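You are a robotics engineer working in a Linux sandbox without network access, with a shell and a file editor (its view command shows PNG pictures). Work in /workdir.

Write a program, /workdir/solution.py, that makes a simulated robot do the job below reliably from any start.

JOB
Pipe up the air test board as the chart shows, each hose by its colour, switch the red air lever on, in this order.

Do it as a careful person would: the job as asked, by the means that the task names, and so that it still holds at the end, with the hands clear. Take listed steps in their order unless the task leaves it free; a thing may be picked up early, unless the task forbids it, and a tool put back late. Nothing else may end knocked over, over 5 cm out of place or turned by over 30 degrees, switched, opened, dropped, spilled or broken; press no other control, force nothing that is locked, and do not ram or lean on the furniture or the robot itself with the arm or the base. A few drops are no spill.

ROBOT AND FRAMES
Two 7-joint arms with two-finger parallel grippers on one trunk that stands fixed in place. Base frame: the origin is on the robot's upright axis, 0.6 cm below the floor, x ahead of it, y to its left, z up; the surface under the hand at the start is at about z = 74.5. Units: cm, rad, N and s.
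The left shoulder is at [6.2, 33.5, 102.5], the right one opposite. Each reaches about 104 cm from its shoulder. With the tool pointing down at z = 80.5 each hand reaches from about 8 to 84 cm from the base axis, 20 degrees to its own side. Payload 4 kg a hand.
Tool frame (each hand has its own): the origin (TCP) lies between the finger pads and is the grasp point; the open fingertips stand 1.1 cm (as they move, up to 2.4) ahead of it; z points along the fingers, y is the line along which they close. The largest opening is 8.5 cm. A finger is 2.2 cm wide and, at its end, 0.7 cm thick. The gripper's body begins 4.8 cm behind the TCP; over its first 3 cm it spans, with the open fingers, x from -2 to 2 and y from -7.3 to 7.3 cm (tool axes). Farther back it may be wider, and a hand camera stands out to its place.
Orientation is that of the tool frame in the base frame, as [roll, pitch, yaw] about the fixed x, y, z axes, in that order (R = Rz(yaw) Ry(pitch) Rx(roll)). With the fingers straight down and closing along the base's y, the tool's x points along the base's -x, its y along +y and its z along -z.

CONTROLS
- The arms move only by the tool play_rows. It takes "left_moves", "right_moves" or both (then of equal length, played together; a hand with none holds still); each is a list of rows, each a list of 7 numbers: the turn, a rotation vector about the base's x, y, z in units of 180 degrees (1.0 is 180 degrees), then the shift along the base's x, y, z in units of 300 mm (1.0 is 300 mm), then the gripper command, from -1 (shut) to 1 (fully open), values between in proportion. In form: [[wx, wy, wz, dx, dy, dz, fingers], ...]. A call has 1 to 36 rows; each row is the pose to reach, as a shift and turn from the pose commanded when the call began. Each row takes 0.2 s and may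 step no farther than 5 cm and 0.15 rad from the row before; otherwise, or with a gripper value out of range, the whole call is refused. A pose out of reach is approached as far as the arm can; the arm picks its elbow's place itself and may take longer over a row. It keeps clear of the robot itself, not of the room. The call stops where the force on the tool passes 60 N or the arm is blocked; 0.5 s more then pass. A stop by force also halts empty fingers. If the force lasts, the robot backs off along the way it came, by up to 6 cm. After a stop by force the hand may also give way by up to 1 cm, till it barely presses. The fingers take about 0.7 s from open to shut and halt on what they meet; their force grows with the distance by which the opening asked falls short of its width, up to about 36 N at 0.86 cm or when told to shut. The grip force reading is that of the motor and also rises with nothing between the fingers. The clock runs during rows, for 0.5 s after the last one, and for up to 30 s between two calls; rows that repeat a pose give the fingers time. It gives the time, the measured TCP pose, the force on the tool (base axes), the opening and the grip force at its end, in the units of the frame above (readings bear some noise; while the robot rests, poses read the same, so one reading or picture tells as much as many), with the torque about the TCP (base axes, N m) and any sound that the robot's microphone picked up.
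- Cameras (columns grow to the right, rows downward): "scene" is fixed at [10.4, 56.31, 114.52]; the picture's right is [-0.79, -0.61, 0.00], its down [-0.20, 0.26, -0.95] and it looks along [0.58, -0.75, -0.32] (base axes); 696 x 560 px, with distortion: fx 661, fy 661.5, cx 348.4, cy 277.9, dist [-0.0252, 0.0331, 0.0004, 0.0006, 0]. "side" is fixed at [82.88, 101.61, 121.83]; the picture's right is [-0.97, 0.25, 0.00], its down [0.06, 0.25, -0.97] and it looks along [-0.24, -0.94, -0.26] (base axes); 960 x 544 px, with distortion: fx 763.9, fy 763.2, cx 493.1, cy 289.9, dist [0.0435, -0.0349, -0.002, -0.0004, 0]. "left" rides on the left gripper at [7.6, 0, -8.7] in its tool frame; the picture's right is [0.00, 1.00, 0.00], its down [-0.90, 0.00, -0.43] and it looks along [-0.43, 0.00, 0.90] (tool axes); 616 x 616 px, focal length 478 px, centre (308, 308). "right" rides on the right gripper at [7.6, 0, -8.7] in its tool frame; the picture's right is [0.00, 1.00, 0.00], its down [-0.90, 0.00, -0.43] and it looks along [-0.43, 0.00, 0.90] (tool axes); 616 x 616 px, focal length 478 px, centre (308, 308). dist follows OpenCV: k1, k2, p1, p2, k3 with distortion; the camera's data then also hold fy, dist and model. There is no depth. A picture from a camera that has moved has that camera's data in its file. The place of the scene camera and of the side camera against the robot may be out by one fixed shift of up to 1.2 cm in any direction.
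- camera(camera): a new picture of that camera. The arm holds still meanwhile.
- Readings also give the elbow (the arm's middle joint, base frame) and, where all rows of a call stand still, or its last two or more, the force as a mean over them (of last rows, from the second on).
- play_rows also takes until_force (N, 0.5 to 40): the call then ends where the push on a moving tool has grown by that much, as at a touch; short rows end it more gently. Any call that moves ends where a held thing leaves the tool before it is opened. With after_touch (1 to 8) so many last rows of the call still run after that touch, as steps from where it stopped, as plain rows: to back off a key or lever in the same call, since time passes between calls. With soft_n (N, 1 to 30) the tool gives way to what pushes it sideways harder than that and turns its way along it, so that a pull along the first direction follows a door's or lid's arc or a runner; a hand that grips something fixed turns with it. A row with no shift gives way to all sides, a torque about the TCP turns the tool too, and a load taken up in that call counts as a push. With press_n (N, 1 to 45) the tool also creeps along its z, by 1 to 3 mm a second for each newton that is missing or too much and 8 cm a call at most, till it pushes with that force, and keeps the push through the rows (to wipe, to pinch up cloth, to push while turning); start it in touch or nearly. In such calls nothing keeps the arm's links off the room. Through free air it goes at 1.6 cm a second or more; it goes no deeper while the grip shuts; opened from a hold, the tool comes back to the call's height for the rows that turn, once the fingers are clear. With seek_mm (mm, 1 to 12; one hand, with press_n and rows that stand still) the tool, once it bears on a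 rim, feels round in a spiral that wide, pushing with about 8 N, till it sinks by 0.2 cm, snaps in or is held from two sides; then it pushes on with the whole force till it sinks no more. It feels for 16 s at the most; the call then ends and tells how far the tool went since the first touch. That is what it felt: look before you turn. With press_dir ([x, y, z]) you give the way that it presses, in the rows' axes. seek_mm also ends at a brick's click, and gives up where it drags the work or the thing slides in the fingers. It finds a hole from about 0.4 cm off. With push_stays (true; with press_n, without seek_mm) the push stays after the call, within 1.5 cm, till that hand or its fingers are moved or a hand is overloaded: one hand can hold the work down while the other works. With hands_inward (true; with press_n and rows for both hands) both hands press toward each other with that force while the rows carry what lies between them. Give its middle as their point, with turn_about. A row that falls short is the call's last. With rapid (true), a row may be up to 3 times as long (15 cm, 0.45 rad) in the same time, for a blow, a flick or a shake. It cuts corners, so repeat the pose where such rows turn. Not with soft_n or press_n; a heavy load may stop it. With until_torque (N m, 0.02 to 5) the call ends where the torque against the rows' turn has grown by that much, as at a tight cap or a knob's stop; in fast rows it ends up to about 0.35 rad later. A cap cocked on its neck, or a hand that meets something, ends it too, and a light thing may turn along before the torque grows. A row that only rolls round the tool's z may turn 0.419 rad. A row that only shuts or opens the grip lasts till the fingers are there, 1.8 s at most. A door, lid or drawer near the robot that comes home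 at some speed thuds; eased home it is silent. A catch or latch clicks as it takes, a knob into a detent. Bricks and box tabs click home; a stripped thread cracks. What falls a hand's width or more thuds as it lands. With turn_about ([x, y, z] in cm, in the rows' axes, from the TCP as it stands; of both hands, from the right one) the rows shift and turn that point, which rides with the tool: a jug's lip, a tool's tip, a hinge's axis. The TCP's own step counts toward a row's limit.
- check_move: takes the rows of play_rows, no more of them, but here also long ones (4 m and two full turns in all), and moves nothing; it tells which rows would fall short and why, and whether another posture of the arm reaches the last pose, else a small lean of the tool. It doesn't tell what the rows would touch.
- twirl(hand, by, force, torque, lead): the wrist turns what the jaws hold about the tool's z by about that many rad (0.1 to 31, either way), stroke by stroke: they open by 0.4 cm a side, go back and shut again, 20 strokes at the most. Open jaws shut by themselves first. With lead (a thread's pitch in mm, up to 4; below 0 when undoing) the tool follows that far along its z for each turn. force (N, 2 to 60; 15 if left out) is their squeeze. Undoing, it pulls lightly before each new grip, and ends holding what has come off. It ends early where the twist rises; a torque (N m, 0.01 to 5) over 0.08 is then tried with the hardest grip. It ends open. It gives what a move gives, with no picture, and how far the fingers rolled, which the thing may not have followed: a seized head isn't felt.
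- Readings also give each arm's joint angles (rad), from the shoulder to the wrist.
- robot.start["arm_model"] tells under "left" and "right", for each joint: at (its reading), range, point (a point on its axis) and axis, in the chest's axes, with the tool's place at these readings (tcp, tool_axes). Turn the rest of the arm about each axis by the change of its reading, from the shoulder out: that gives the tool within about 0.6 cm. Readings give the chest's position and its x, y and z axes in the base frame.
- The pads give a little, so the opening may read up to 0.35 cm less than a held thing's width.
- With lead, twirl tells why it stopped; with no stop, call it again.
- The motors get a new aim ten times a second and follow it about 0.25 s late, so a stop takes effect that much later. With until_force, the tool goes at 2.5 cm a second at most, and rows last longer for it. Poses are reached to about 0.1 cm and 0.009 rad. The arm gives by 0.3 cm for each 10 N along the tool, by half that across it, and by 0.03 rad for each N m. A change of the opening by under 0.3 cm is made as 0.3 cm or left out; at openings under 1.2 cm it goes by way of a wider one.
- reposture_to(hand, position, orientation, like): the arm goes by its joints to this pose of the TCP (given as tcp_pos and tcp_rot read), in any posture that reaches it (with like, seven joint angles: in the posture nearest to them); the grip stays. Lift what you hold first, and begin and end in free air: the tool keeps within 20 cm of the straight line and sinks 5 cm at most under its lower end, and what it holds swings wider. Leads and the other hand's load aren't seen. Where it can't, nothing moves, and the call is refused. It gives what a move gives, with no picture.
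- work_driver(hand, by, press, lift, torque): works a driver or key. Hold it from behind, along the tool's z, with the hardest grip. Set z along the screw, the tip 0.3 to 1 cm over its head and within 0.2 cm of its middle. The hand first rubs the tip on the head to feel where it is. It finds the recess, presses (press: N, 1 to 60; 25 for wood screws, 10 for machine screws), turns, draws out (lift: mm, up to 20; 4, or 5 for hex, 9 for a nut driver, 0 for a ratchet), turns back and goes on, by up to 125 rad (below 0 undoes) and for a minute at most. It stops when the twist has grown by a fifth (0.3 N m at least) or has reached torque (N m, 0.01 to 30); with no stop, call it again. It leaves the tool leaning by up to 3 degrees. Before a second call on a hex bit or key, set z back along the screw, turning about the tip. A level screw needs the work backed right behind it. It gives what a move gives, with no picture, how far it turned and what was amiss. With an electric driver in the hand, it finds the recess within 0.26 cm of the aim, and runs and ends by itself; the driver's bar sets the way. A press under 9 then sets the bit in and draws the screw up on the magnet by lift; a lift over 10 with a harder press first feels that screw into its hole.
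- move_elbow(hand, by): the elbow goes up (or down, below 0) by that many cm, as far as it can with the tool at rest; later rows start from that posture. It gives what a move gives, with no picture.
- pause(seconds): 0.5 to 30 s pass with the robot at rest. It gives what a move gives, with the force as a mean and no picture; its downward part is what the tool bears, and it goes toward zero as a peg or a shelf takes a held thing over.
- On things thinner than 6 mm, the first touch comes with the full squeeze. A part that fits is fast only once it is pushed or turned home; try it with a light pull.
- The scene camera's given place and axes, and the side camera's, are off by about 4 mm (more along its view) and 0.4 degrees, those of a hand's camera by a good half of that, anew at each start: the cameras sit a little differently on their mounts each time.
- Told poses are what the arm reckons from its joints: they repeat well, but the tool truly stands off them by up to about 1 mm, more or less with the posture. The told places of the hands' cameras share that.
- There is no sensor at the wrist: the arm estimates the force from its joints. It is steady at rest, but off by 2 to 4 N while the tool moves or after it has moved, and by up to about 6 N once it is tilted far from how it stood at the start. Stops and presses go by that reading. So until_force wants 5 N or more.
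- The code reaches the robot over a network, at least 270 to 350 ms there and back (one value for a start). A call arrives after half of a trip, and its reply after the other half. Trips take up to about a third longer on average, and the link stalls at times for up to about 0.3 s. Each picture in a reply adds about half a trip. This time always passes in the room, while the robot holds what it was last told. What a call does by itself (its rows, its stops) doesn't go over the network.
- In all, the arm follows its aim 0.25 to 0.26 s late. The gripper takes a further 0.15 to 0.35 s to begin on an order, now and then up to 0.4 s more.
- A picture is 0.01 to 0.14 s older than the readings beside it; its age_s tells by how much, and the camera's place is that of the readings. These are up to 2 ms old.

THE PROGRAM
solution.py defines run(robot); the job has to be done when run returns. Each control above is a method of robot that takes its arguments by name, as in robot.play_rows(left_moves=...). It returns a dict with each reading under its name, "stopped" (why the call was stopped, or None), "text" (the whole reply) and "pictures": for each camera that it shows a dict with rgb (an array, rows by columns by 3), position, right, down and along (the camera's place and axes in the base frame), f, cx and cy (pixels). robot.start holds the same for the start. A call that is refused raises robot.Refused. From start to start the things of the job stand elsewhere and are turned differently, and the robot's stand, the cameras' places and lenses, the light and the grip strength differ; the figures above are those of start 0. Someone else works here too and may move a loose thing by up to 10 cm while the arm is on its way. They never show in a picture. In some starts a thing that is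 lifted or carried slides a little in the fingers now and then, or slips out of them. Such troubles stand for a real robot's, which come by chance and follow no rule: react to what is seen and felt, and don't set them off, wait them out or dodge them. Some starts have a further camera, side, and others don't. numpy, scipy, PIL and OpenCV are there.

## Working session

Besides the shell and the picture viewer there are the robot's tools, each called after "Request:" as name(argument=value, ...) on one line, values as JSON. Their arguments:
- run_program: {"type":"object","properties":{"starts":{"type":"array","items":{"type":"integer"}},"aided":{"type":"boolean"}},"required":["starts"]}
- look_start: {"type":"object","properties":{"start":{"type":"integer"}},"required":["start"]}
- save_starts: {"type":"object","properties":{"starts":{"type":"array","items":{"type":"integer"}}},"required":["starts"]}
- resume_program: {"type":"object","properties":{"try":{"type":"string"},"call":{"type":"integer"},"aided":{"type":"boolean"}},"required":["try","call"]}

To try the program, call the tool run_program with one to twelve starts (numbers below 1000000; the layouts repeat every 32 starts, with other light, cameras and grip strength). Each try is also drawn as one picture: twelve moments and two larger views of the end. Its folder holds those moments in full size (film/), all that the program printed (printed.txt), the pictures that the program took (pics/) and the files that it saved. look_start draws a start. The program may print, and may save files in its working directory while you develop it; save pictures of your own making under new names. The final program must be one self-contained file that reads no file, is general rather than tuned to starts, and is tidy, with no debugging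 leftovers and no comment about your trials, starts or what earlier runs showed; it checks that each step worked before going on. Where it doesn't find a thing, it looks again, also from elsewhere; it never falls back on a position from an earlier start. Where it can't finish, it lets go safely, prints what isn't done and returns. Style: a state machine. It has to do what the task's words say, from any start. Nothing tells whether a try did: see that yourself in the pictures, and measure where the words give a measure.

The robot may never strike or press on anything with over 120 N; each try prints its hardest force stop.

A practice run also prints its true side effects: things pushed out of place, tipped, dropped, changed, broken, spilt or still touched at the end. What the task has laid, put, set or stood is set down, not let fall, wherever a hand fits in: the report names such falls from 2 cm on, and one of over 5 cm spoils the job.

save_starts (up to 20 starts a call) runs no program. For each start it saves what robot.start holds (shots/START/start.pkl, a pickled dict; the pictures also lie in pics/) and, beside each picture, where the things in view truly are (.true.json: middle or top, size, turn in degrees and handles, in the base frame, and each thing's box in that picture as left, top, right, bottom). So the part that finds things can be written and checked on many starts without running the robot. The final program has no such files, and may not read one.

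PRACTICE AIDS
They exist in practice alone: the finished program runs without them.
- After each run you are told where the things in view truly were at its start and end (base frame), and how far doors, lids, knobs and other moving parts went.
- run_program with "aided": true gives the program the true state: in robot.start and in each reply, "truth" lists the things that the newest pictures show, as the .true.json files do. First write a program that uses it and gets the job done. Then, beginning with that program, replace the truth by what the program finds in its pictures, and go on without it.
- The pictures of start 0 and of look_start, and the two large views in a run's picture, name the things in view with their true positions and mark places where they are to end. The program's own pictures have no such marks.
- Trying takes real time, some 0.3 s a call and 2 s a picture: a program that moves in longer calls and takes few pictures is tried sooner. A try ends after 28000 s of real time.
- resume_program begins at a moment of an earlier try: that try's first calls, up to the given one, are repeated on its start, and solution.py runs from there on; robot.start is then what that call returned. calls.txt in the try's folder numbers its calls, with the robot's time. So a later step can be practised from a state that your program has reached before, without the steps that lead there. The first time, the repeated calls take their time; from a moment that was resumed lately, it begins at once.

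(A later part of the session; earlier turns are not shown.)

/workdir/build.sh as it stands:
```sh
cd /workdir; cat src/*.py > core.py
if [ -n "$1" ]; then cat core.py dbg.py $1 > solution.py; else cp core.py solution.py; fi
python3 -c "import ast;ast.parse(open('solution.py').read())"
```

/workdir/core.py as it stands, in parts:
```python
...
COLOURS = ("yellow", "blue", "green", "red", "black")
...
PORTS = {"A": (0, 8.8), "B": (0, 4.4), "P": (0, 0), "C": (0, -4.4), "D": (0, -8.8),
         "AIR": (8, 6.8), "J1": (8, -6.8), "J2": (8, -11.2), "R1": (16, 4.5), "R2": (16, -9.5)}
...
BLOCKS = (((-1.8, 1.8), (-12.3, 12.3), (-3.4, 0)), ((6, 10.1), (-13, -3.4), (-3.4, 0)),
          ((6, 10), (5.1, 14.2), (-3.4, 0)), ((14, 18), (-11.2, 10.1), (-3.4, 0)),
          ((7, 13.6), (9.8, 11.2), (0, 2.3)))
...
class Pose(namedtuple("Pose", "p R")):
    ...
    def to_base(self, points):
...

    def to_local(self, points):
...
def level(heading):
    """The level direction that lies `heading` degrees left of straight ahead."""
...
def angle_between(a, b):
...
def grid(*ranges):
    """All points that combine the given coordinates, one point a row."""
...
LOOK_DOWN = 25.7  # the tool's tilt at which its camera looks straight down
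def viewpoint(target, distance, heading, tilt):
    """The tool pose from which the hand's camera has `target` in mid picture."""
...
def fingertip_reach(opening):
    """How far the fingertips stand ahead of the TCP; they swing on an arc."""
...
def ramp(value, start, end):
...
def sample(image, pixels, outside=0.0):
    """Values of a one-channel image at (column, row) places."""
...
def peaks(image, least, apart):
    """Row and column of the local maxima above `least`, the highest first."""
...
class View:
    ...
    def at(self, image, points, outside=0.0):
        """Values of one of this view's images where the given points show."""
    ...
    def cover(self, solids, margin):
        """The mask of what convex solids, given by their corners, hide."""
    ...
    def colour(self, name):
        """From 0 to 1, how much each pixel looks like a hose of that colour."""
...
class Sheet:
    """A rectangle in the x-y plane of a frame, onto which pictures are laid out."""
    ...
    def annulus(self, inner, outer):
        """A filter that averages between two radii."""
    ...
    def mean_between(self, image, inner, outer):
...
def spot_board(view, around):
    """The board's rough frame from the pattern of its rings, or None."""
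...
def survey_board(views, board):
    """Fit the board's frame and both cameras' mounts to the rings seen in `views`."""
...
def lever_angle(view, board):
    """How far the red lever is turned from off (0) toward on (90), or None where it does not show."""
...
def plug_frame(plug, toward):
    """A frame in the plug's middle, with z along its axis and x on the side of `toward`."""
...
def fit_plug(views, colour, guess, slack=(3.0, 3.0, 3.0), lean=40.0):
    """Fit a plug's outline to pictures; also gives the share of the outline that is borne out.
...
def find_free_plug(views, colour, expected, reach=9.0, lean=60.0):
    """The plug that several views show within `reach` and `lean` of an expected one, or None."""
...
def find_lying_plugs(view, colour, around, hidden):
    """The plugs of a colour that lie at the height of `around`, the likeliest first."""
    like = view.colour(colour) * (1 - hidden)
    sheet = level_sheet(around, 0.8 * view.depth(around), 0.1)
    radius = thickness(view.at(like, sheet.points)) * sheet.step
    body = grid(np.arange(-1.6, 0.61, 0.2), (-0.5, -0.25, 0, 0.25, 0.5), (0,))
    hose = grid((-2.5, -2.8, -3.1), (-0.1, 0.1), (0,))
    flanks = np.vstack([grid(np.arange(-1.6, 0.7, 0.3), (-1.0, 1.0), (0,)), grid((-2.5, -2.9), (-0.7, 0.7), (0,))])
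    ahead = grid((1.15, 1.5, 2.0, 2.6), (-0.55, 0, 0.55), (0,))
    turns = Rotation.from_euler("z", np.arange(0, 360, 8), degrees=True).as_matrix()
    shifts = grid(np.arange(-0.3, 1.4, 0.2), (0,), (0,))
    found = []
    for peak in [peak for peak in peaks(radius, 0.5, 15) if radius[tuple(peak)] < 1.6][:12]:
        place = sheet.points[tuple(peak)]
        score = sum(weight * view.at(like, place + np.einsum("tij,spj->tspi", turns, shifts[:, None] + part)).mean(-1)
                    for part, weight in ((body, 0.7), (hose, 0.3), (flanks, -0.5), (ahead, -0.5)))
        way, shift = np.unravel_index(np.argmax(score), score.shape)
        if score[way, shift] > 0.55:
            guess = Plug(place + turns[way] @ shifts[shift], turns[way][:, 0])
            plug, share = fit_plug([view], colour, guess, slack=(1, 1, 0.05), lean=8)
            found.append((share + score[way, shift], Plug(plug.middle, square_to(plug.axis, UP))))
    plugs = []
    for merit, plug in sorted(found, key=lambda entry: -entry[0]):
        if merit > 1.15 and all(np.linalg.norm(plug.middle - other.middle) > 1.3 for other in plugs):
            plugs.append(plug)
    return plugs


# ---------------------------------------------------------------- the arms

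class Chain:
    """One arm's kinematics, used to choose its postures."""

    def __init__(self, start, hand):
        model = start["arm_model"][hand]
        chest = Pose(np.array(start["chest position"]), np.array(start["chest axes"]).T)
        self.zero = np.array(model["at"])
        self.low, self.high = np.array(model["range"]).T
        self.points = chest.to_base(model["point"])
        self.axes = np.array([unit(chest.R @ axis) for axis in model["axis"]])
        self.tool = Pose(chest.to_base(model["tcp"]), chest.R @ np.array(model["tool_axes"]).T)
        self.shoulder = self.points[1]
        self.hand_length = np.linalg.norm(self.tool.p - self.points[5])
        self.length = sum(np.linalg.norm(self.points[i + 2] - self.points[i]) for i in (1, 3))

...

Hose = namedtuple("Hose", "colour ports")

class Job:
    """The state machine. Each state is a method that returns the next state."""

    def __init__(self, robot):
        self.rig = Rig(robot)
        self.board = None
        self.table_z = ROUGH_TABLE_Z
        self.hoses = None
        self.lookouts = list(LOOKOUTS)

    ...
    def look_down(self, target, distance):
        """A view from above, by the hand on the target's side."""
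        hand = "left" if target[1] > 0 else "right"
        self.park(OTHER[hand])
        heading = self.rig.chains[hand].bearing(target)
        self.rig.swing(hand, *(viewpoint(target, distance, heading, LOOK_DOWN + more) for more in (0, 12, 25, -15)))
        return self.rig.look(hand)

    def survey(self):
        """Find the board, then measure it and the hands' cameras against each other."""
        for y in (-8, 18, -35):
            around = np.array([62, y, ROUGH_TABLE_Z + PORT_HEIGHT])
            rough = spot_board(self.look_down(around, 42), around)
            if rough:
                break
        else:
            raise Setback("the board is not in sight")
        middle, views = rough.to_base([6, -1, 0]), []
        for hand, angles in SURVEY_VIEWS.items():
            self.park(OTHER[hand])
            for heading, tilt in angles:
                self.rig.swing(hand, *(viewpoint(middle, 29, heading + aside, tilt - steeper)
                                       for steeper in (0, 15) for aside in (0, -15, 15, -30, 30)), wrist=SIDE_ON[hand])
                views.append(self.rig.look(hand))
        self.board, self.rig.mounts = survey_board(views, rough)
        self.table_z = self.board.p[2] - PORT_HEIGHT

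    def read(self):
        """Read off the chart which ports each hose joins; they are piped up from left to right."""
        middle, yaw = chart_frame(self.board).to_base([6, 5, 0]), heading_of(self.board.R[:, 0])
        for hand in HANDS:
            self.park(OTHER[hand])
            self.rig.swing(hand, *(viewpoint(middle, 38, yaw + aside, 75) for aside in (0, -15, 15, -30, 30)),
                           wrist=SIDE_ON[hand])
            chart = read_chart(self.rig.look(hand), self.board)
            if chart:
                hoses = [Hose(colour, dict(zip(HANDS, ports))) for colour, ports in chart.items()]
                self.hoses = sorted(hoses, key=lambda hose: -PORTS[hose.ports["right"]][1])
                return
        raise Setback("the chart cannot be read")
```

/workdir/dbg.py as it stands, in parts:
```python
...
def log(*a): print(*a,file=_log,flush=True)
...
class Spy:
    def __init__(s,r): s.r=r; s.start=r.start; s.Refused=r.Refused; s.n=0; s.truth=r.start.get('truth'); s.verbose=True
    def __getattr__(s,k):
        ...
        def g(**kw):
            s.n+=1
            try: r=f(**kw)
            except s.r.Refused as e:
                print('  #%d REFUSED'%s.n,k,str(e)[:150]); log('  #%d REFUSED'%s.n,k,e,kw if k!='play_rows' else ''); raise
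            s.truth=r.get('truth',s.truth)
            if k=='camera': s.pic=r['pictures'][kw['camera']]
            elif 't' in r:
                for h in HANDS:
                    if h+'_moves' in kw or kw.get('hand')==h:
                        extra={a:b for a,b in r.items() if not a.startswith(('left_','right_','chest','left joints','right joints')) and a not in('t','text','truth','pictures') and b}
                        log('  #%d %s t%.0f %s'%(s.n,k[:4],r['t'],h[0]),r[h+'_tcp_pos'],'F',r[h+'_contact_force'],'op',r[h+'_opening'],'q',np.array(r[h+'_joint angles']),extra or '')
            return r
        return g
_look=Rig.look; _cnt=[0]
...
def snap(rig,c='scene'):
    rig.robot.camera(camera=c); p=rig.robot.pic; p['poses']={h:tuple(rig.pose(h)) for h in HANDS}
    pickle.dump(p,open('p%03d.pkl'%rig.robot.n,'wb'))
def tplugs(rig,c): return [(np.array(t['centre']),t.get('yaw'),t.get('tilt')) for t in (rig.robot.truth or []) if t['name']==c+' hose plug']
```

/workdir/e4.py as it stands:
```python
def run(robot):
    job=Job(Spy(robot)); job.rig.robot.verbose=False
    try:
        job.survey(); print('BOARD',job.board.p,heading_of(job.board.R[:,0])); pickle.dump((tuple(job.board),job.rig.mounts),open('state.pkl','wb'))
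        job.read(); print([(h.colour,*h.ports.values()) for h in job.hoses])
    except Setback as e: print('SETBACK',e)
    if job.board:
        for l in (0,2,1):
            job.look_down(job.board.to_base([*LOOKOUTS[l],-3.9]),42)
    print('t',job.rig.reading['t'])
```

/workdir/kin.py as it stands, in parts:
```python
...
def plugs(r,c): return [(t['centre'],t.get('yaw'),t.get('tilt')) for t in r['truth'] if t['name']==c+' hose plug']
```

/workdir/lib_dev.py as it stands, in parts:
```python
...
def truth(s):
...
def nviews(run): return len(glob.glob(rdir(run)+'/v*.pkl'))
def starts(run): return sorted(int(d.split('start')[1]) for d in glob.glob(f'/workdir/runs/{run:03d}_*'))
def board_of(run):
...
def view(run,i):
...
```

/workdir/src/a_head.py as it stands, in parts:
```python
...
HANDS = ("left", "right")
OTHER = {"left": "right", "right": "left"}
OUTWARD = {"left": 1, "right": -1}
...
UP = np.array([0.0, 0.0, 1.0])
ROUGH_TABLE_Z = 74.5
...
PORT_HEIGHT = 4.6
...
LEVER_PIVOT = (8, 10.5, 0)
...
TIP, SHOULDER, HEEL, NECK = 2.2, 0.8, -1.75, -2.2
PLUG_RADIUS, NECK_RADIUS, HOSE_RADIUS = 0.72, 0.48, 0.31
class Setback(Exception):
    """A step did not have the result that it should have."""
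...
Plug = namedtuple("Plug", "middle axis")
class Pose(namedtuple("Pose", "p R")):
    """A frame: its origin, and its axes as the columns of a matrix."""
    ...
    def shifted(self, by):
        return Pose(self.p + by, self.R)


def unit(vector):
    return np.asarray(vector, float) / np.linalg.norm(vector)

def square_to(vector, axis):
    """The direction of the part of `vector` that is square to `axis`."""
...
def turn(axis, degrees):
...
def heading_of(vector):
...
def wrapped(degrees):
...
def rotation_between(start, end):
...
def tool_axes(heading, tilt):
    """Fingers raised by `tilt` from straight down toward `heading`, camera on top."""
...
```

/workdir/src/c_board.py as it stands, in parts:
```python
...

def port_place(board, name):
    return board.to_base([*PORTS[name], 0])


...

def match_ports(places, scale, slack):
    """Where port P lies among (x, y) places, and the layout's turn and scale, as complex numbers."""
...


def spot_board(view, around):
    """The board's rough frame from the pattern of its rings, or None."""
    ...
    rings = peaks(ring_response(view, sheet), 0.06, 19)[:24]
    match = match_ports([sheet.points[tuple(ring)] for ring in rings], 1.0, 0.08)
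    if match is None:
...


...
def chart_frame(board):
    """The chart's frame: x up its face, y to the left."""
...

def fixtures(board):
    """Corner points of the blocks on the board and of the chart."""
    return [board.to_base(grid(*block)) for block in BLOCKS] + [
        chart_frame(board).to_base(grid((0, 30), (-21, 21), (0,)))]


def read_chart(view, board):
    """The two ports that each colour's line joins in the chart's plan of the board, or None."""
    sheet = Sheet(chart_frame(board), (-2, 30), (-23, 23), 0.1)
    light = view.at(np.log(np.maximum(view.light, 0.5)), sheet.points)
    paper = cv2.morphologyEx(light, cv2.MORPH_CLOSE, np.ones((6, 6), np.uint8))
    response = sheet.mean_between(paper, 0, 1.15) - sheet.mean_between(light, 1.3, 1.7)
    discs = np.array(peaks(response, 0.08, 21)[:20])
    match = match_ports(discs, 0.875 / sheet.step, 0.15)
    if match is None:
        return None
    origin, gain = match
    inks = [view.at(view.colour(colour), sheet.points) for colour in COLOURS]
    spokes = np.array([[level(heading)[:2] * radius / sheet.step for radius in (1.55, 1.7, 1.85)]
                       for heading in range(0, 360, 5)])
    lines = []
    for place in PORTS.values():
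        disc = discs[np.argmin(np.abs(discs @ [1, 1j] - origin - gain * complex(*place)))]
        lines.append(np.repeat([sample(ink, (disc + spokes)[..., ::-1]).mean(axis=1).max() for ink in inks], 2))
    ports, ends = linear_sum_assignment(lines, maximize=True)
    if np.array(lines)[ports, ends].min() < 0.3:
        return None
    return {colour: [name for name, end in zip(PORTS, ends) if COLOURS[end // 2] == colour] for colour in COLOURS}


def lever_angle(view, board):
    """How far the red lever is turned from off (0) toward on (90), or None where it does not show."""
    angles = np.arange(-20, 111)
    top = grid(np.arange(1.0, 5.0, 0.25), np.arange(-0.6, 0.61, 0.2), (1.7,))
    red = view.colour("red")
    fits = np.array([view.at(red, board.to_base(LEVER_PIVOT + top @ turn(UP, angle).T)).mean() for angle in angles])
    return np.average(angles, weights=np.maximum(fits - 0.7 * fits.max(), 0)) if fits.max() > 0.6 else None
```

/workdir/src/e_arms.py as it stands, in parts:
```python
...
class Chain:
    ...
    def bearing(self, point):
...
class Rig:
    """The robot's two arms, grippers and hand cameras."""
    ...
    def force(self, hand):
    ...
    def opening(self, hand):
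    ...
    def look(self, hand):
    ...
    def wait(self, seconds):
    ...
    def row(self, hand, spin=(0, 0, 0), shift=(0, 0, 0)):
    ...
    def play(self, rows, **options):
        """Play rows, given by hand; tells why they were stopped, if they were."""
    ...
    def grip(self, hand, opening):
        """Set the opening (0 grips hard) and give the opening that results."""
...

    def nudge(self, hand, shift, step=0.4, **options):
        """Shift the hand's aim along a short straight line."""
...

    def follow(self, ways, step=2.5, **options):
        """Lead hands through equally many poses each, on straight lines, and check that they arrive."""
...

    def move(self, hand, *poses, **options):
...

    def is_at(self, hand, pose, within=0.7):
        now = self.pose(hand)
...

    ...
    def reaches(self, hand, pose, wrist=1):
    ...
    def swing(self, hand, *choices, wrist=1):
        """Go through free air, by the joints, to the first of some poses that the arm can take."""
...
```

View /workdir/v/a.png

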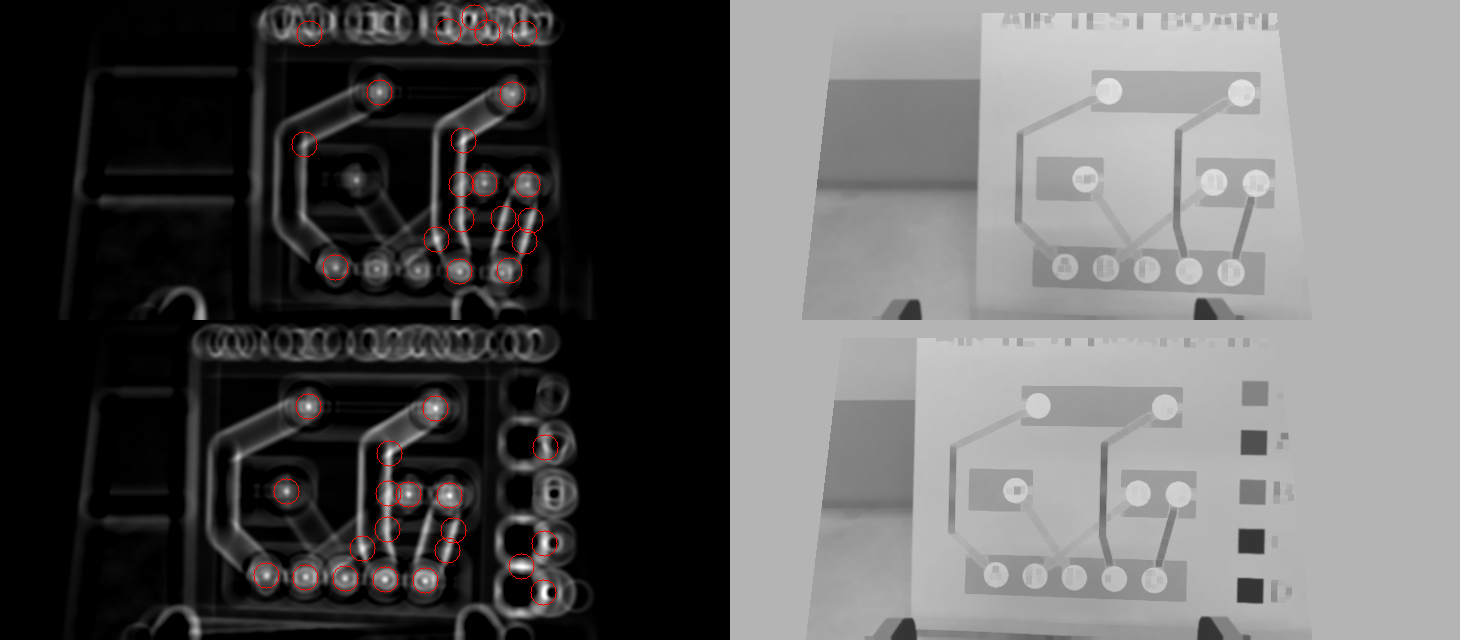

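```bash
cd /workdir && python3 - <<'E'
p='src/c_board.py'; s=open(p).read()
a=s.index('def match_ports'); b=s.index('def spot_board')
s=s[:a]+'''def match_ports(places, layout, slack):
    """Lay the ports' layout over (x, y) places; gives its shift, and its turn and scale, as complex numbers."""
    seen = np.array([complex(*place[:2]) for place in places])
    best, match = 6.5, None
    for a, b in permutations(seen, 2):
        for c, d in ((layout[0], layout[4]), (layout[8], layout[9]), (layout[5], layout[7])):
            gain = (b - a) / (d - c)
            if abs(abs(gain) - 1) < slack:
                misses = np.abs((a + gain * (layout - c))[:, None] - seen).min(axis=1)
                score = ramp(-misses, -12 * slack, -3 * slack).sum()
                if score > best:
                    best, match = score, (a - gain * c, gain)
    return match


'''+s[b:]
s=s.replace("for ring in rings], 1.0, 0.08)","for ring in rings], BOARD_LAYOUT, 0.08)")
s=s.replace('''def port_place(''','''BOARD_LAYOUT = np.array([complex(x, y) for x, y in PORTS.values()])
CHART_LAYOUT = np.array([complex(1.04 * x, 0.875 * y) for x, y in PORTS.values()])
DISC_RADIUS = 1.35  # of a port as the chart draws it


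def port_place(''')
a=s.index('def fixtures'); b=s.index('def lever_angle')
s=s[:a]+'''def fixtures(board):
    """Corner points of the blocks on the board and of the place where the chart stands."""
    return [board.to_base(grid(*block)) for block in BLOCKS] + [
        chart_frame(board).to_base(grid((0, 30), (-38, 38), (0,)))]


def find_discs(view, sheet):
    """The places, in cm on a sheet, of light discs that are ringed by something darker."""
    light = view.at(np.log(np.maximum(view.light, 0.3)), sheet.points)
    paper = cv2.morphologyEx(light, cv2.MORPH_CLOSE, np.ones((6, 6), np.uint8))
    ring = sheet.annulus(DISC_RADIUS, DISC_RADIUS + 0.35)
    ring[len(ring) // 2:] = ring[:, len(ring) // 2:] = 0
    lightest_quarter = np.max([cv2.filter2D(light, -1, np.rot90(ring, k) / ring.sum()) for k in range(4)], axis=0)
    response = sheet.mean_between(paper, 0, DISC_RADIUS - 0.2) - lightest_quarter
    return np.array(peaks(response, 0.08, 21)[:30]) * sheet.step


def read_chart(view, board):
    """The two ports that each colour's line joins in the chart's plan of the board, or None."""
    sheet = Sheet(chart_frame(board), (-2, 26), (-32, 40), 0.1)
    discs = find_discs(view, sheet)
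    match = match_ports(discs, CHART_LAYOUT, 0.15)
    if match is None:
        return None
    origin, gain = match
    inks = [view.at(view.colour(colour), sheet.points) for colour in COLOURS]
    spokes = np.array([[level(heading)[:2] * abs(gain) * (DISC_RADIUS + beyond) for beyond in (0.15, 0.3, 0.45)]
                       for heading in range(0, 360, 5)])
    lines = []
    for place in origin + gain * CHART_LAYOUT:
        misses = np.abs(discs @ [1, 1j] - place)
        if misses.min() > 1.5:
            return None
        around = (discs[np.argmin(misses)] + spokes)[..., ::-1] / sheet.step
        lines.append(np.repeat([sample(ink, around).mean(axis=1).max() for ink in inks], 2))
    ports, ends = linear_sum_assignment(lines, maximize=True)
    if np.array(lines)[ports, ends].min() < 0.3:
        return None
    return {colour: [name for name, end in zip(PORTS, ends) if COLOURS[end // 2] == colour] for colour in COLOURS}


'''+s[b:]
open(p,'w').write(s)
E
sh build.sh; cat > t1.py <<'E'
from lib_dev import *
import core
from core import *
import time
L=core.linear_sum_assignment
def f(l,**k):
    l=np.sort(np.array(l)[:,::2],1); print('   ',l[:,-1],l[:,-2].max()); 
core.linear_sum_assignment=lambda l,**k:(f(l),L(l,**k))[1]
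for s in starts(10):
    r=(10,s); board=board_of(r); n=nviews(r)
    for k in (5,4):
        c=read_chart(view(r,n-k),board); print(s,k,c and list(c.values())==[['P','AIR'],['A','R1'],['B','J1'],['C','R2'],['D','J2']])
E
python3 t1.py | paste -sd' ' | sed 's/\(True\|None\|False\)/\1\n/g'
cat > t2.py <<'E'
from lib_dev import *
from core import *
for s in starts(10):
    r=(10,s); board=board_of(r); n=nviews(r); T=truth(s); out=[]; seen=set(); errs=[]
    for k in (3,2,1):
        v=view(r,n-k); hid=v.cover(fixtures(board),3)
        for c in COLOURS:
            tp=[(np.array(t['centre']),level(t['yaw']-90)) for t in T if t['name']==c+' hose plug']
            for p in find_lying_plugs(v,c,v.eye.p+v.eye.R[:,2]*(board.p[2]-3.9-v.eye.p[2])/v.eye.R[2,2],hid):
                i=np.argmin([np.linalg.norm(p.middle-t[0]) for t in tp]); e=np.linalg.norm(p.middle-tp[i][0]); a=angle_between(p.axis,tp[i][1])
                if e>.6 or a>12: out.append('v%d %s false %s %.0f'%(n-k,c,board.to_local(p.middle)[:2],a))
                else: seen.add((c,i)); errs.append((e,a))
    print(s,'found',len(seen),np.max(errs,0),out,[(c,i) for c in COLOURS for i in (0,1) if (c,i) not in seen])
E
python3 t2.py
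```

```text
    [0.99 0.94 0.95 0.93 1.   0.8  0.99 0.89 0.93 0.97] 0.019002605 1 5 True
     [1.   1.   1.   1.   1.   0.98 1.   0.99 1.   1.  ] 0.114741296 1 4 True
     [0.98 1.   1.   1.   1.   1.   1.   1.   1.   1.  ] 0.12820628 2 5 True
     [0.97 1.   0.98 1.   0.9  0.89 0.99 1.   1.   0.97] 0.029073028 2 4 True
     [1.   1.   0.97 0.97 1.   0.99 1.   1.   1.   0.94] 0.12631656 3 5 True
     [1.   1.   0.94 1.   1.   0.94 0.99 1.   0.99 0.99] 0.020776635 3 4 True
     [0.99 0.96 0.75 1.   1.   0.91 0.97 1.   1.   0.98] 0.00050361676 4 5 True
     [1.   0.99 0.98 1.   1.   0.98 1.   1.   1.   0.99] 0.13778658 4 4 True
     [0.91 0.93 0.97 0.97 1.   0.78 0.93 0.93 0.98 1.  ] 0.058208346 5 5 True
     [0.95 0.89 0.92 1.   0.99 0.93 0.95 0.94 0.9  0.97] 0.054241884 5 4 True
     [1.   1.   1.   0.99 1.   1.   0.99 0.99 1.   0.94] 0.3232102 8 5 True
     [1.   1.   1.   0.99 1.   0.99 0.99 1.   0.99 0.99] 0.19769096 8 4 True
     [0.99 0.99 1.   1.   1.   0.99 0.99 1.   1.   1.  ] 0.1220482 11 5 True
 11 4 None
     [1.   0.95 0.97 1.   1.   0.97 1.   0.99 1.   1.  ] 0.067458674 19 5 True
     [1.   0.96 0.94 1.   1.   0.99 1.   1.   1.   1.  ] 0.02304898 19 4 True
     [1.   1.   0.93 1.   1.   0.97 0.99 0.96 1.   1.  ] 0.04788364 22 5 True
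     [1.   1.   0.92 0.99 1.   0.99 1.   1.   1.   0.99] 0.1389554 22 4 True
     [0.96 0.94 0.85 1.   1.   0.98 0.99 0.99 1.   1.  ] 0.053060006 25 5 True
     [1.   0.99 0.88 1.   1.   0.85 0.99 1.   1.   0.99] 0.052161988 25 4 True
     [0.99 1.   0.95 1.   1.   0.96 0.92 1.   0.97 1.  ] 0.28074414 27 5 True
     [0.9  1.   0.99 0.99 1.   0.97 0.98 0.98 0.99 1.  ] 0.09853687 27 4 True
     [1.   1.   1.   0.98 0.99 1.   0.97 1.   1.   1.  ] 0.20371056 31 5 True
     [0.99 1.   0.99 1.   1.   0.98 0.96 1.   0.99 1.  ] 0.13914081 31 4 True

1 found 10 [0.12 4.54] [] []
2 found 10 [0.18 4.1 ] [] []
3 found 10 [0.25 4.36] [] []
4 found 10 [0.32 4.66] [] []
5 found 10 [0.52 9.45] ['v10 yellow false [11.98 19.26] 12'] []
8 found 10 [0.31 2.43] [] []
11 found 10 [0.28 4.7 ] ['v11 red false [ -3.68 -15.11] 83'] []
19 found 10 [0.26 2.36] ['v9 yellow false [-3.23 15.48] 97', 'v9 yellow false [-1.92 20.4 ] 79', 'v10 yellow false [-3.39 15.45] 98'] []
22 found 10 [0.1  2.06] ['v9 black false [-33.32  23.92] 94'] []
25 found 10 [ 0.32 10.4 ] [] []
27 found 9 [0.26 2.79] [] [('black', 0)]
31 found 10 [0.31 3.89] [] []
```

```bash
cd /workdir
python3 - <<'E'
p='src/d_plug.py'; s=open(p).read()
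a=s.index('    plugs = []\n    for merit')
s=s[:a]+'''    plugs = []
    for merit, plug in sorted(found, key=lambda entry: -entry[0]):
        if merit > 1.15 and all(np.linalg.norm(plug.middle - other.middle) > 1.3 for _, other in plugs):
            plugs.append((merit, plug))
    return plugs


def clutter_beside(view, plug):
    """From 0 to 1, how much lies where the fingers would come down beside a lying plug."""
    things = np.maximum(ramp(np.hypot(view.red, view.blue), 0.25, 0.4), view.colour("black"))
    places = grid((-0.3,), (-2.3, -1.9, -1.5, -1.1, 1.1, 1.5, 1.9, 2.3), np.arange(-1.8, 0.9, 0.3))
    return view.at(things, plug_frame(plug, UP).to_base(places)).mean()


def hose_side(view, colour, plug):
    """1 if a lying hose, followed away from this plug, comes back on the left; -1 if on the right."""
    like, frame = view.colour(colour), plug_frame(plug, UP)
    left, right = (view.at(like, frame.to_base(grid((0,), side * np.arange(1.2, 9, 0.2), np.arange(-5, 3, 0.2)))).sum()
                   for side in (1, -1))
    return 1 if left > right else -1


'''
s=s.replace('''that lie at the height of `around`, the likeliest first."""''','''that lie at the height of `around`, each after the merit of its match."""''')
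open(p,'w').write(s)
E
cat > src/f_grips.py <<'E'
# ---------------------------------------------------------------- gripping plugs

UPRIGHT_TILT = 57  # of a tool that holds a plug upright; the hose then passes its camera

# A held plug in the tool frame, and how far left of the tool's heading its hose bends.
Hold = namedtuple("Hold", "plug bend upright")


def top_grasp(plug, tilt):
    """The tool pose that takes a lying plug from above."""
    axes = tool_axes(heading_of(-plug.axis), tilt)
    depth = 1.9 + 0.012 * abs(tilt)
    return Pose(plug.middle - 0.5 * plug.axis - depth * axes[:, 2], axes)


def side_grasp(plug, heading):
    """The tool pose that takes a hanging or standing plug from the side."""
    ahead = square_to(level(heading), plug.axis)
    axes = np.column_stack([ahead, np.cross(ahead, plug.axis), -plug.axis]) @ tool_axes(0, UPRIGHT_TILT)
    return Pose(plug.middle - 1.05 * plug.axis - 1.2 * axes[:, 2], axes)


def in_tool(plug, pose):
    """A plug in the frame of a tool that has shut on it, which centres it between the pads."""
    return Plug(pose.to_local(plug.middle) * [1, 0, 1], unit(plug.axis @ pose.R * [1, 0, 1]))


def holding_pose(hold, middle, heading, swing=0):
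    """The tool pose that has a held plug at `middle`, its tip swung back from straight down by `swing`."""
    pitch = np.degrees(np.arctan2(-hold.plug.axis[0], hold.plug.axis[2]))
    axes = tool_axes(heading, pitch - swing)
    return Pose(middle - axes @ hold.plug.middle, axes)


def grips_plug(rig, hand):
    return rig.jaws[hand] == -1 and 1.1 < rig.opening(hand) < 1.65


def push_home(rig, hand, hold, port):
    """Push a held plug down into the port under it; tells whether it went home.

    The arm yields under the push, so its aim is led on to keep the plug straight and
    free of side force, and is brought back afterwards.
    """
    start = aim = rig.pose(hand)
    rest, step, home = rig.force(hand), 1.0, False
    for _ in range(24):
        shift = 0.035 * (rig.force(hand) - rest) * [1, 1, 0] - step * UP
        spin = 0.7 * rotation_between(rig.pose(hand).R, start.R)
        stopped = rig.nudge(hand, shift, spin, step=0.2)
        aim = rig.pose(hand) if stopped else Pose(aim.p + shift, Rotation.from_rotvec(spin).as_matrix() @ aim.R)
        depth = (port - rig.pose(hand).to_base(hold.plug.middle + TIP * hold.plug.axis))[2]
        push = (rig.force(hand) - rest)[2]
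        home = "snap" in str(rig.reading.get("heard"))
        if home or stopped or push > (52 if depth > 0.35 else 24) or depth > 2.2:
            break
        step = 0.4
    rig.nudge(hand, rig.pose(hand).p - 0.1 * UP - aim.p, rotation_between(aim.R, rig.pose(hand).R))
    return home


E
python3 - <<'E'
p='/workdir/src/e_arms.py'; s=open(p).read()
a=s.index('    def nudge('); b=s.index('    def follow(')
s=s[:a]+'''    def nudge(self, hand, shift, spin=np.zeros(3), step=0.4):
        """Shift and turn the hand's aim a little, whether or not the hand can follow."""
        count = int(np.clip(np.ceil(max(np.linalg.norm(shift) / step, np.linalg.norm(spin) / 0.05)), 1, 36))
        return self.play({hand: [self.row(hand, part * spin, part * shift) for part in np.arange(1, count + 1) / count]})

'''+s[b:]
open(p,'w').write(s)
p='/workdir/src/a_head.py'; s=open(p).read()
s=s.replace('''        return Pose(self.p + by, self.R)
''','''        return Pose(self.p + by, self.R)

    def turned(self, spin, about):
        return Pose(about + spin @ (self.p - about), spin @ self.R)
''')
open(p,'w').write(s)
E
cat > src/g_job.py <<'E'
# ---------------------------------------------------------------- the job

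# The side to which each wrist is bent while its hand works from the side.
SIDE_ON = {"left": -1, "right": 1}
# Heading and tilt of the views from which the board is measured.
SURVEY_VIEWS = {"right": ((10, 30), (45, 40), (80, 57)), "left": ((-75, 50), (-45, 65), (0, 57))}
# Places, in the board's frame, around which hoses are looked for.
LOOKOUTS = ((-4, 24), (-4, -24), (-2, 42), (-2, -40), (0, 0), (12, 30), (12, -30), (-18, 20), (-18, -20))
SETBACKS_ALLOWED = 10  # for each hose, and for each other part of the job

Hose = namedtuple("Hose", "colour ports")
Find = namedtuple("Find", "view plug hand tilt")


def hose_bends(hose):
    """How far left of each hand's heading the hose is to bend, so that it is not twisted between its ports."""
    run = heading_of(np.subtract(PORTS[hose.ports["right"]], PORTS[hose.ports["left"]]))
    bend = 45 * np.clip(round((run + 15) / 45), -1, 1)
    return {"left": bend, "right": min(90 + bend, 90)}


class Job:
    """The state machine. Each state is a method that returns the next state."""

    def __init__(self, robot):
        self.rig = Rig(robot)
        self.board = None
        self.table_z = ROUGH_TABLE_Z
        self.hoses = None  # those still to do, the present one first
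        self.piped = []
        self.air_on = False
        self.lookouts = list(LOOKOUTS)
        self.tried = []  # places where picking the present hose was tried
        self.found = None
        self.holds = {}
        self.setbacks = 0

    def run(self):
        state = self.decide
        while state:
            try:
                state = state()
            except (Setback, self.rig.robot.Refused) as setback:
                print(f"{state.__name__}: {setback}")
                self.setbacks += 1
                state = self.regain if self.setbacks <= SETBACKS_ALLOWED else self.finish

    # ------------------------------------------------------------ helpers

    @property
    def hose(self):
        return self.hoses[0]

    @property
    def yaw(self):
        return heading_of(self.board.R[:, 0])

    def heading(self, hand):
        return heading_of(self.rig.pose(hand).R[:, 1]) + 90

    def handover_spot(self, height):
        """The place in front of the board where the hands meet."""
        return np.array([min(40, self.board.p[0] - 13), -17, self.table_z + height])

    def park(self, hand):
        side = OUTWARD[hand]
        pose = Pose(np.array([44, 42 * side, self.table_z + 32]), tool_axes(-20 * side, 15))
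        if not self.rig.is_at(hand, pose, within=3):
            self.rig.swing(hand, pose)

    def look_down(self, target, distance):
        """A view from above, by the hand on the target's side."""
        hand = "left" if target[1] > 0 else "right"
        self.park(OTHER[hand])
        heading = self.rig.chains[hand].bearing(target)
        self.rig.swing(hand, *(viewpoint(target, distance, heading, LOOK_DOWN + more) for more in (0, 12, 25, -15)))
        return self.rig.look(hand)

    def look_from_side(self, hand, target, distance, heading, tilt):
        """A view from about the given side, as near to it as the arm gets."""
        self.park(OTHER[hand])
        self.rig.swing(hand, *(viewpoint(target, distance, heading + aside, tilt - steeper)
                               for steeper in (0, 15) for aside in (0, -15, 15, -30, 30)), wrist=SIDE_ON[hand])
        return self.rig.look(hand)

    def check_holds(self):
        for hand in self.holds:
            if not grips_plug(self.rig, hand):
                raise Setback(f"the {hand} hand has lost its plug")

    def ways_to_pick(self, view, around):
        """Each way to pick the present hose that a view offers, after its merit."""
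        hidden = view.cover(fixtures(self.board), 3)
        for merit, plug in find_lying_plugs(view, self.hose.colour, around, hidden)[:3]:
            merit -= 3 * clutter_beside(view, plug)
            merit -= sum(np.linalg.norm(plug.middle - place) < 1.5 for place in self.tried)
            for hand in HANDS:
                for tilt in (0, 15, -15, 30, -30, 45):
                    grasp = top_grasp(plug, tilt)
                    if self.rig.reaches(hand, grasp.shifted(15 * UP)) and self.rig.reaches(hand, grasp):
                        yield merit - 0.01 * abs(tilt) + 0.2 * (hand == view.hand), Find(view, plug, hand, tilt)
                        break

    def present(self, holder):
        """Hold the hose out; gives its free plug as it should hang, and the heading to take it with."""
        hold, taker, bends = self.holds[holder], OTHER[holder], hose_bends(self.hose)
        if hold.upright:
            apart = 180 + bends["left"] - bends["right"]
            headings = {hand: 33 - OUTWARD[hand] * apart / 2 for hand in HANDS}
            away = level(headings[holder] + hold.bend)
            middle = self.handover_spot(22) - 2.5 * away
            pose = holding_pose(hold, middle, headings[holder]).turned(turn(np.cross(UP, away), 15), middle)
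            free, heading = Plug(middle + 5.2 * away - 4.7 * UP, unit(-0.4 * away - UP)), headings[taker]
        else:
            heading = -85 * OUTWARD[taker]
            facing = heading + bends[taker] + 180 - 42 * np.sign(hold.bend)
            free = Plug(self.handover_spot(13), unit(-0.65 * level(facing) - UP))
            middle = free.middle - 5.7 * level(facing) - 4.6 * level(facing + hold.bend) + 16 * UP
            pose = holding_pose(hold, middle, facing, 90)
        self.rig.turn_to(holder, pose)
        self.check_holds()
        return free, heading

    def port_heading(self, hand):
        """The heading with which a hand can work at its port of the present hose."""
        port = port_place(self.board, self.hose.ports[hand])
        if hand == "left":
            wishes = (-15, -5, 5, 15, -25, -35)
        else:
            wishes = range(95 if hose_bends(self.hose)["left"] > 0 else 75, 40, -10)
        for heading in self.yaw + np.array(wishes):
            grasp = side_grasp(Plug(port, -UP), heading)
            if all(self.rig.reaches(hand, grasp.shifted(shift), SIDE_ON[hand])
                   for shift in (1.5 * level(self.yaw), 5 * UP - 9 * level(heading))):
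                return heading
        raise Setback(f"port {self.hose.ports[hand]} is out of reach")

    # ------------------------------------------------------------ states

    def decide(self):
        if self.board is None:
            return self.survey
        if self.hoses is None:
            return self.read
        if not self.hoses:
            return self.finish if self.air_on else self.switch_on
        if not self.holds:
            return self.find
        if len(self.holds) == 1:
            return self.take
        return self.carry if all(hold.upright for hold in self.holds.values()) else self.let_go

    def survey(self):
        """Find the board, then measure it and the hands' cameras against each other."""
        for y in (-8, 18, -35):
            around = np.array([62, y, ROUGH_TABLE_Z + PORT_HEIGHT])
            rough = spot_board(self.look_down(around, 42), around)
            if rough:
                break
        else:
            raise Setback("the board is not in sight")
        views = [self.look_from_side(hand, rough.to_base([6, -1, 0]), 29, heading, tilt)
                 for hand, angles in SURVEY_VIEWS.items() for heading, tilt in angles]
        self.board, self.rig.mounts = survey_board(views, rough)
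        self.table_z = self.board.p[2] - PORT_HEIGHT
        return self.read

    def read(self):
        """Read off the chart which ports each hose joins; they are piped up from left to right."""
        for hand, aside in (("left", 5), ("left", 18), ("right", -8), ("right", 5)):
            middle = chart_frame(self.board).to_base([6, aside, 0])
            chart = read_chart(self.look_from_side(hand, middle, 38, self.yaw, 75), self.board)
            if chart:
                hoses = [Hose(colour, dict(zip(HANDS, ports))) for colour, ports in chart.items()]
                self.hoses = sorted(hoses, key=lambda hose: -PORTS[hose.ports["right"]][1])
                return self.find
        raise Setback("the chart cannot be read")

    def find(self):
        """Look round the table for the present hose, and choose the plug and the hand to lift it by."""
        for lookout in self.lookouts:
            around = self.board.to_base([*lookout, PLUG_RADIUS - PORT_HEIGHT])
            ways = self.ways_to_pick(self.look_down(around, 42), around)
            merit, self.found = max(ways, key=lambda way: way[0], default=(0, None))
            if merit > 0.3:
                self.lookouts.sort(key=lambda each: each != lookout)
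                return self.pick
        self.tried.clear()
        raise Setback(f"no plug of the {self.hose.colour} hose is in sight")

    def pick(self):
        """Look at the plug again from close by, take it from above and lift the hose."""
        rig, (view, plug, hand, tilt) = self.rig, self.found
        self.tried.append(plug.middle)
        self.park(OTHER[hand])
        rig.swing(hand, top_grasp(plug, tilt).shifted(15 * UP))
        rig.grip(hand, 2.8)
        rig.move(hand, top_grasp(plug, tilt).shifted(-5 * top_grasp(plug, tilt).R[:, 2]))
        plug, share = fit_plug([view, rig.look(hand)], self.hose.colour, plug, slack=(2, 2, 0.5), lean=15)
        if share < 0.35:
            raise Setback("the plug is not where it was seen")
        grasp = top_grasp(plug, tilt)
        rig.move(hand, grasp, step=0.8)
        rig.grip(hand, 0)
        self.holds[hand] = Hold(in_tool(plug, grasp), 90 * hose_side(view, self.hose.colour, plug), False)
        self.check_holds()
        lifted = grasp.shifted(15 * UP)
        rig.move(hand, lifted, Pose(self.handover_spot(31) * [1, 0, 1] + [0, lifted.p[1], 0], lifted.R), step=2)
        return self.take

    def take(self):
        """The empty hand takes the plug that hangs free, so that it can be held upright."""
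        rig, colour = self.rig, self.hose.colour
        (holder,) = self.holds
        hand = OTHER[holder]
        expected, heading = self.present(holder)
        rig.grip(hand, 5)
        before = viewpoint(expected.middle, 20, heading, 70)
        aside = 4 * OUTWARD[hand] * level(heading + 90)
        rig.swing(hand, before.shifted(aside), wrist=SIDE_ON[hand])
        views = [rig.look(hand)]
        rig.move(hand, before.shifted(-aside))
        views.append(rig.look(hand))
        plug = find_free_plug(views, colour, expected)
        if plug is None:
            raise Setback("the free plug does not show")
        rig.grip(hand, 3.4)
        rig.move(hand, side_grasp(plug, heading).shifted(-4.5 * square_to(level(heading), plug.axis)))
        plug, share = fit_plug(views + [rig.look(hand)], colour, plug)
        if share < 0.4:
            raise Setback("the free plug is not where it was seen")
        rig.move(hand, side_grasp(plug, heading), step=1)
        grasp = rig.pose(hand)
        rig.grip(hand, 0)
        self.holds[hand] = Hold(in_tool(plug, grasp), hose_bends(self.hose)[hand], True)
        self.check_holds()
        return self.decide

    def let_go(self):
        """The hand whose hold will not do lowers its plug beside the other one, opens and makes way."""
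        rig = self.rig
        hand = next(hand for hand, hold in self.holds.items() if not hold.upright)
        keeper = OTHER[hand]
        hold, middle, heading = self.holds[keeper], self.handover_spot(20), self.heading(keeper)
        rig.follow({keeper: [holding_pose(hold, middle, heading)],
                    hand: [Pose(middle + 14 * level(heading + hold.bend) + 6 * UP, rig.pose(hand).R)]})
        self.check_holds()
        del self.holds[hand]
        rig.grip(hand, 5)
        above = rig.pose(hand).shifted(-9 * rig.pose(hand).R[:, 2] + 3 * level(heading + hold.bend))
        rig.move(hand, above, Pose(np.array([middle[0], middle[1] + 28 * OUTWARD[hand], above.p[2]]), above.R))
        return self.take

    def carry(self):
        """Bring both plugs over their ports, low and from the front right, past the hoses already there."""
        rig, board, ports = self.rig, self.board, self.hose.ports
        headings = {hand: self.port_heading(hand) for hand in HANDS}
        over = {hand: np.array([*PORTS[ports[hand]], TIP + 4]) for hand in HANDS}
        lane = min([over["right"][1]] + [PORTS[port][1] - 8 for hose in self.piped for port in hose.ports.values()])
        gate = np.array([-6, lane, TIP + 6])
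        span = 8 * level(hose_bends(self.hose)["left"] - 15)
        places = {"left": (gate - span + 5 * UP, gate - span, over["left"] + [-5, 0, 0], over["left"]),
                  "right": (gate + 5 * UP, gate, over["right"] + [-5, -3, 0], over["right"])}
        rig.follow({hand: [holding_pose(self.holds[hand], place, headings[hand])
                           for place in board.to_base(places[hand])] for hand in HANDS}, step=2)
        self.check_holds()
        return self.plug_in

    def plug_in(self):
        rig = self.rig
        ports = {hand: port_place(self.board, self.hose.ports[hand]) for hand in HANDS}
        poses = {hand: holding_pose(self.holds[hand], ports[hand] + (TIP + 0.5) * UP, self.heading(hand))
                 for hand in HANDS}
        rig.follow({hand: [pose] for hand, pose in poses.items()}, step=0.8)
        for hand in HANDS:
            if not push_home(rig, hand, self.holds[hand], ports[hand]):
                raise Setback(f"the plug did not go home in port {self.hose.ports[hand]}")
        return self.withdraw

    def withdraw(self):
        """Let go of both plugs, back away and see that they stand in their ports."""
        rig, hose = self.rig, self.hose
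        self.holds.clear()
        for hand in HANDS:
            rig.grip(hand, 2.6)
        rig.follow({hand: [rig.pose(hand).shifted(up * UP - back * level(self.heading(hand)))
                           for back, up in ((4, 0.5), (9, 3))] for hand in HANDS}, step=1.5)
        for hand in HANDS:
            seated = Plug(port_place(self.board, hose.ports[hand]) + SHOULDER * UP, -UP)
            plug, share = fit_plug([rig.look(hand)], hose.colour, seated, slack=(0.05, 0.05, 1), lean=2)
            print("seat", hose.ports[hand], plug.middle - seated.middle, round(share, 2))
        rig.follow({hand: [rig.pose(hand).shifted(20 * UP)] for hand in HANDS})
        self.piped.append(self.hoses.pop(0))
        self.tried.clear()
        self.setbacks = 0
        return self.decide

    def switch_on(self):
        """Push the lever round with the left hand's shut fingertips, leaning away from the hoses."""
        rig, board = self.rig, self.board
        pivot = board.to_base(LEVER_PIVOT)
        self.park("right")
        axes = tool_axes(self.yaw + 90, -20)

        def pushing(angle):
            clearance = 0.55 + np.abs(level(angle)) @ [1.1, 0.75, 0]
            tips = board.to_base(LEVER_PIVOT + 4.0 * level(angle) + clearance * level(angle - 90) + 0.7 * UP)
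            return Pose(tips - fingertip_reach(0) * axes[:, 2], axes)

        rig.swing("left", pushing(-10).shifted(22 * UP + 6 * board.R[:, 1]))
        rig.grip("left", 0)
        rig.move("left", pushing(-10).shifted(-6 * axes[:, 2]))
        rig.move("left", *(pushing(angle) for angle in range(-10, 93, 6)), step=0.6)
        rig.move("left", pushing(80), pushing(80).shifted(-25 * axes[:, 2]))
        rig.grip("left", 8.5)
        angle = lever_angle(self.look_down(pivot + 3 * board.R[:, 1], 36), board)
        print("lever", angle)
        self.air_on = angle is not None and angle > 80
        return self.finish

    def regain(self):
        """After a setback, bring both hands up into free air, with whatever they still hold."""
        rig = self.rig
        rig.wait(1)
        self.holds = {hand: hold for hand, hold in self.holds.items() if grips_plug(rig, hand)}
        for hand in set(HANDS) - set(self.holds):
            rig.grip(hand, 2.8)
            rig.nudge(hand, -7 * rig.pose(hand).R[:, 2], step=1.5)
        rig.follow({hand: [rig.pose(hand).shifted(max(self.table_z + 28 - rig.pose(hand).p[2], 0) * UP)]
                    for hand in HANDS}, step=1.5)
        return self.decide

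    def finish(self):
        for hand in HANDS:
            self.park(hand)


def run(robot):
    Job(robot).run()
E
python3 - <<'E'
p='/workdir/src/e_arms.py'; s=open(p).read()
s=s.replace('''    def is_at(''','''    def turn_to(self, hand, pose):
        """Move on a straight line, turning the way round that the wrist allows."""
        start, chain = self.pose(hand), self.chains[hand]
        first, last = (chain.bearing(each.p) + wrapped(heading_of(each.R[:, 1]) + 90 - chain.bearing(each.p))
                       for each in (start, pose))
        self.move(hand, Pose((start.p + pose.p) / 2, turn(UP, (last - first) / 2) @ start.R), pose)

    def is_at(''')
open(p,'w').write(s)
E
cat > e5.py <<'E'
def _wrap(name):
    f=getattr(Job,name)
    def g(self):
        log('== %s %s (next call %d)'%(name,self.hoses[0].colour if self.hoses else '',self.rig.robot.n+1))
        pickle.dump(dict(board=self.board and tuple(self.board),mounts=self.rig.mounts,casts=self.rig.casts,jaws=self.rig.jaws,state=name,hoses=self.hoses and [tuple(h) for h in self.hoses],piped=[tuple(h) for h in self.piped],holds={k:(tuple(h.plug),)+tuple(h[1:]) for k,h in self.holds.items()}),open('s%03d.pkl'%self.rig.robot.n,'wb'))
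        if self.board: pickle.dump((tuple(self.board),self.rig.mounts),open('state.pkl','wb'))
        try: return f(self)
        except Setback as e:
            log('!! SETBACK',e); print('#%d'%self.rig.robot.n,self.hoses[0].colour if self.hoses else '',end=' '); snap(self.rig)
            self.nsb=getattr(self,'nsb',0)+1
            if self.nsb>=MAXSB: print(e,'STOP'); return None
            raise
    g.__name__=name; setattr(Job,name,g)
for _n in 'survey read find pick take let_go carry plug_in withdraw switch_on regain finish inspect unplug lay_down'.split():
    if hasattr(Job,_n): _wrap(_n)
def _logged(name,fmt):
    f=globals()[name]
    def g(*a,**k):
        r=f(*a,**k); log('     '+name,fmt(a,r)); return r
    globals()[name]=g
def _err(p,c):
    t=tplugs(JOB.rig,c)
    return (p.middle-min(t,key=lambda t:np.linalg.norm(t[0]-p.middle))[0]) if t and p is not None else None
_logged('find_free_plug',lambda a,r:('exp',a[2].middle,a[2].axis,'off',r and r.middle-a[2].middle,r and r.axis,'err',_err(r,a[1]),'exp err',_err(a[2],a[1])))
_logged('fit_plug',lambda a,r:(len(a[0]),r[0].middle,r[0].axis,round(float(r[1]),2),'err',_err(r[0],a[1])))
def _watch(r):
    if JOB.hoses and 'left_tcp_pos' in r:
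        for h,hold in JOB.holds.items():
            P=Pose(np.array(r[h+'_tcp_pos']),Rotation.from_euler('xyz',r[h+'_tcp_rot']).as_matrix()); t=tplugs(JOB.rig,JOB.hose.colour)
            if t:
                t=min(t,key=lambda t:np.linalg.norm(t[0]-P.to_base(hold.plug.middle))); d=P.to_local(t[0])-hold.plug.middle
                tl=angle_between(P.R@hold.plug.axis,-UP)
                if np.linalg.norm(d-_last.get(h,9))>.15: log('     HELD',h,d,'tilt true %s est %.0f'%(t[2],tl)); _last[h]=d
    for h in HANDS:
        if h not in JOB.holds: _last.pop(h,None)
_last={}
MAXSB=3
def run(robot):
    global JOB
    JOB=Job(Spy(robot)); JOB.rig.robot.watch=_watch
    JOB.run(); print('piped',len(JOB.piped),'air',JOB.air_on); snap(JOB.rig)
E
python3 - <<'E'
p='/workdir/dbg.py'; s=open(p).read()
s=s.replace("s.verbose=True","s.watch=lambda r:None").replace("            return r\n        return g","            s.watch(r)\n            return r\n        return g")
s=s.replace("pickle.dump(p,open('p%03d.pkl'%rig.robot.n,'wb'))","cv2.imwrite('snap%03d.jpg'%rig.robot.n,p['rgb'][...,::-1])")
open(p,'w').write(s)
E
sh build.sh e5.py; python3 - <<'E'
from lib_dev import *
from core import *
for s in (1,11,19,22):
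    r=(10,s); board=board_of(r); n=nviews(r)
    for k in (3,1):
        v=view(r,n-k); hid=v.cover(fixtures(board),3)
        for c in ('yellow','red','black'):
            for m,p in find_lying_plugs(v,c,v.eye.p+v.eye.R[:,2]*(board.p[2]-3.9-v.eye.p[2])/v.eye.R[2,2],hid): print(s,c,p.middle,'%.2f %.2f'%(m,clutter_beside(v,p)),hose_side(v,c,p))
E
```

```text
1 yellow [53.1  11.55 75.27] 1.89 0.15 -1
1 yellow [52.67  5.96 75.27] 1.85 0.00 1
1 red [ 40.57 -23.57  75.27] 1.93 0.00 -1
1 red [ 42.21 -28.91  75.27] 1.90 0.00 1
1 black [ 60.04 -47.47  75.27] 1.86 0.00 1
1 black [ 61.15 -41.98  75.27] 1.84 0.00 -1
11 yellow [46.53 18.93 73.64] 1.88 0.00 1
11 yellow [45.01 24.35 73.64] 1.83 0.00 -1
11 red [51.49 -4.28 73.64] 1.92 0.00 -1
11 red [53.31 -9.55 73.64] 1.90 0.00 1
11 red [59.69 -9.38 73.64] 1.44 0.34 -1
11 black [ 58.82 -20.76  73.64] 1.91 0.00 -1
11 black [ 56.66 -25.92  73.64] 1.91 0.00 1
19 yellow [42.72 12.73 74.19] 1.81 0.00 -1
19 yellow [40.79  7.48 74.19] 1.80 0.00 1
19 yellow [49.1  12.51 74.19] 1.49 0.26 1
19 yellow [50.32 17.46 74.19] 1.19 0.00 -1
19 red [ 44.02 -16.74  74.19] 1.91 0.00 -1
19 red [ 45.97 -21.99  74.19] 1.90 0.00 1
19 black [ 47.49 -31.15  74.19] 1.93 0.00 -1
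19 black [ 44.91 -36.12  74.19] 1.85 0.00 1
22 yellow [49.84 10.21 75.56] 1.83 0.00 -1
22 yellow [50.51  4.64 75.56] 1.74 0.00 1
22 black [26.08  9.09 75.56] 1.22 0.01 -1
22 red [ 55.74 -34.57  75.56] 1.93 0.00 1
22 red [ 53.07 -29.63  75.56] 1.91 0.00 -1
22 black [ 60.3  -42.3   75.56] 1.91 0.00 -1
22 black [ 61.59 -47.73  75.56] 1.89 0.00 1
```

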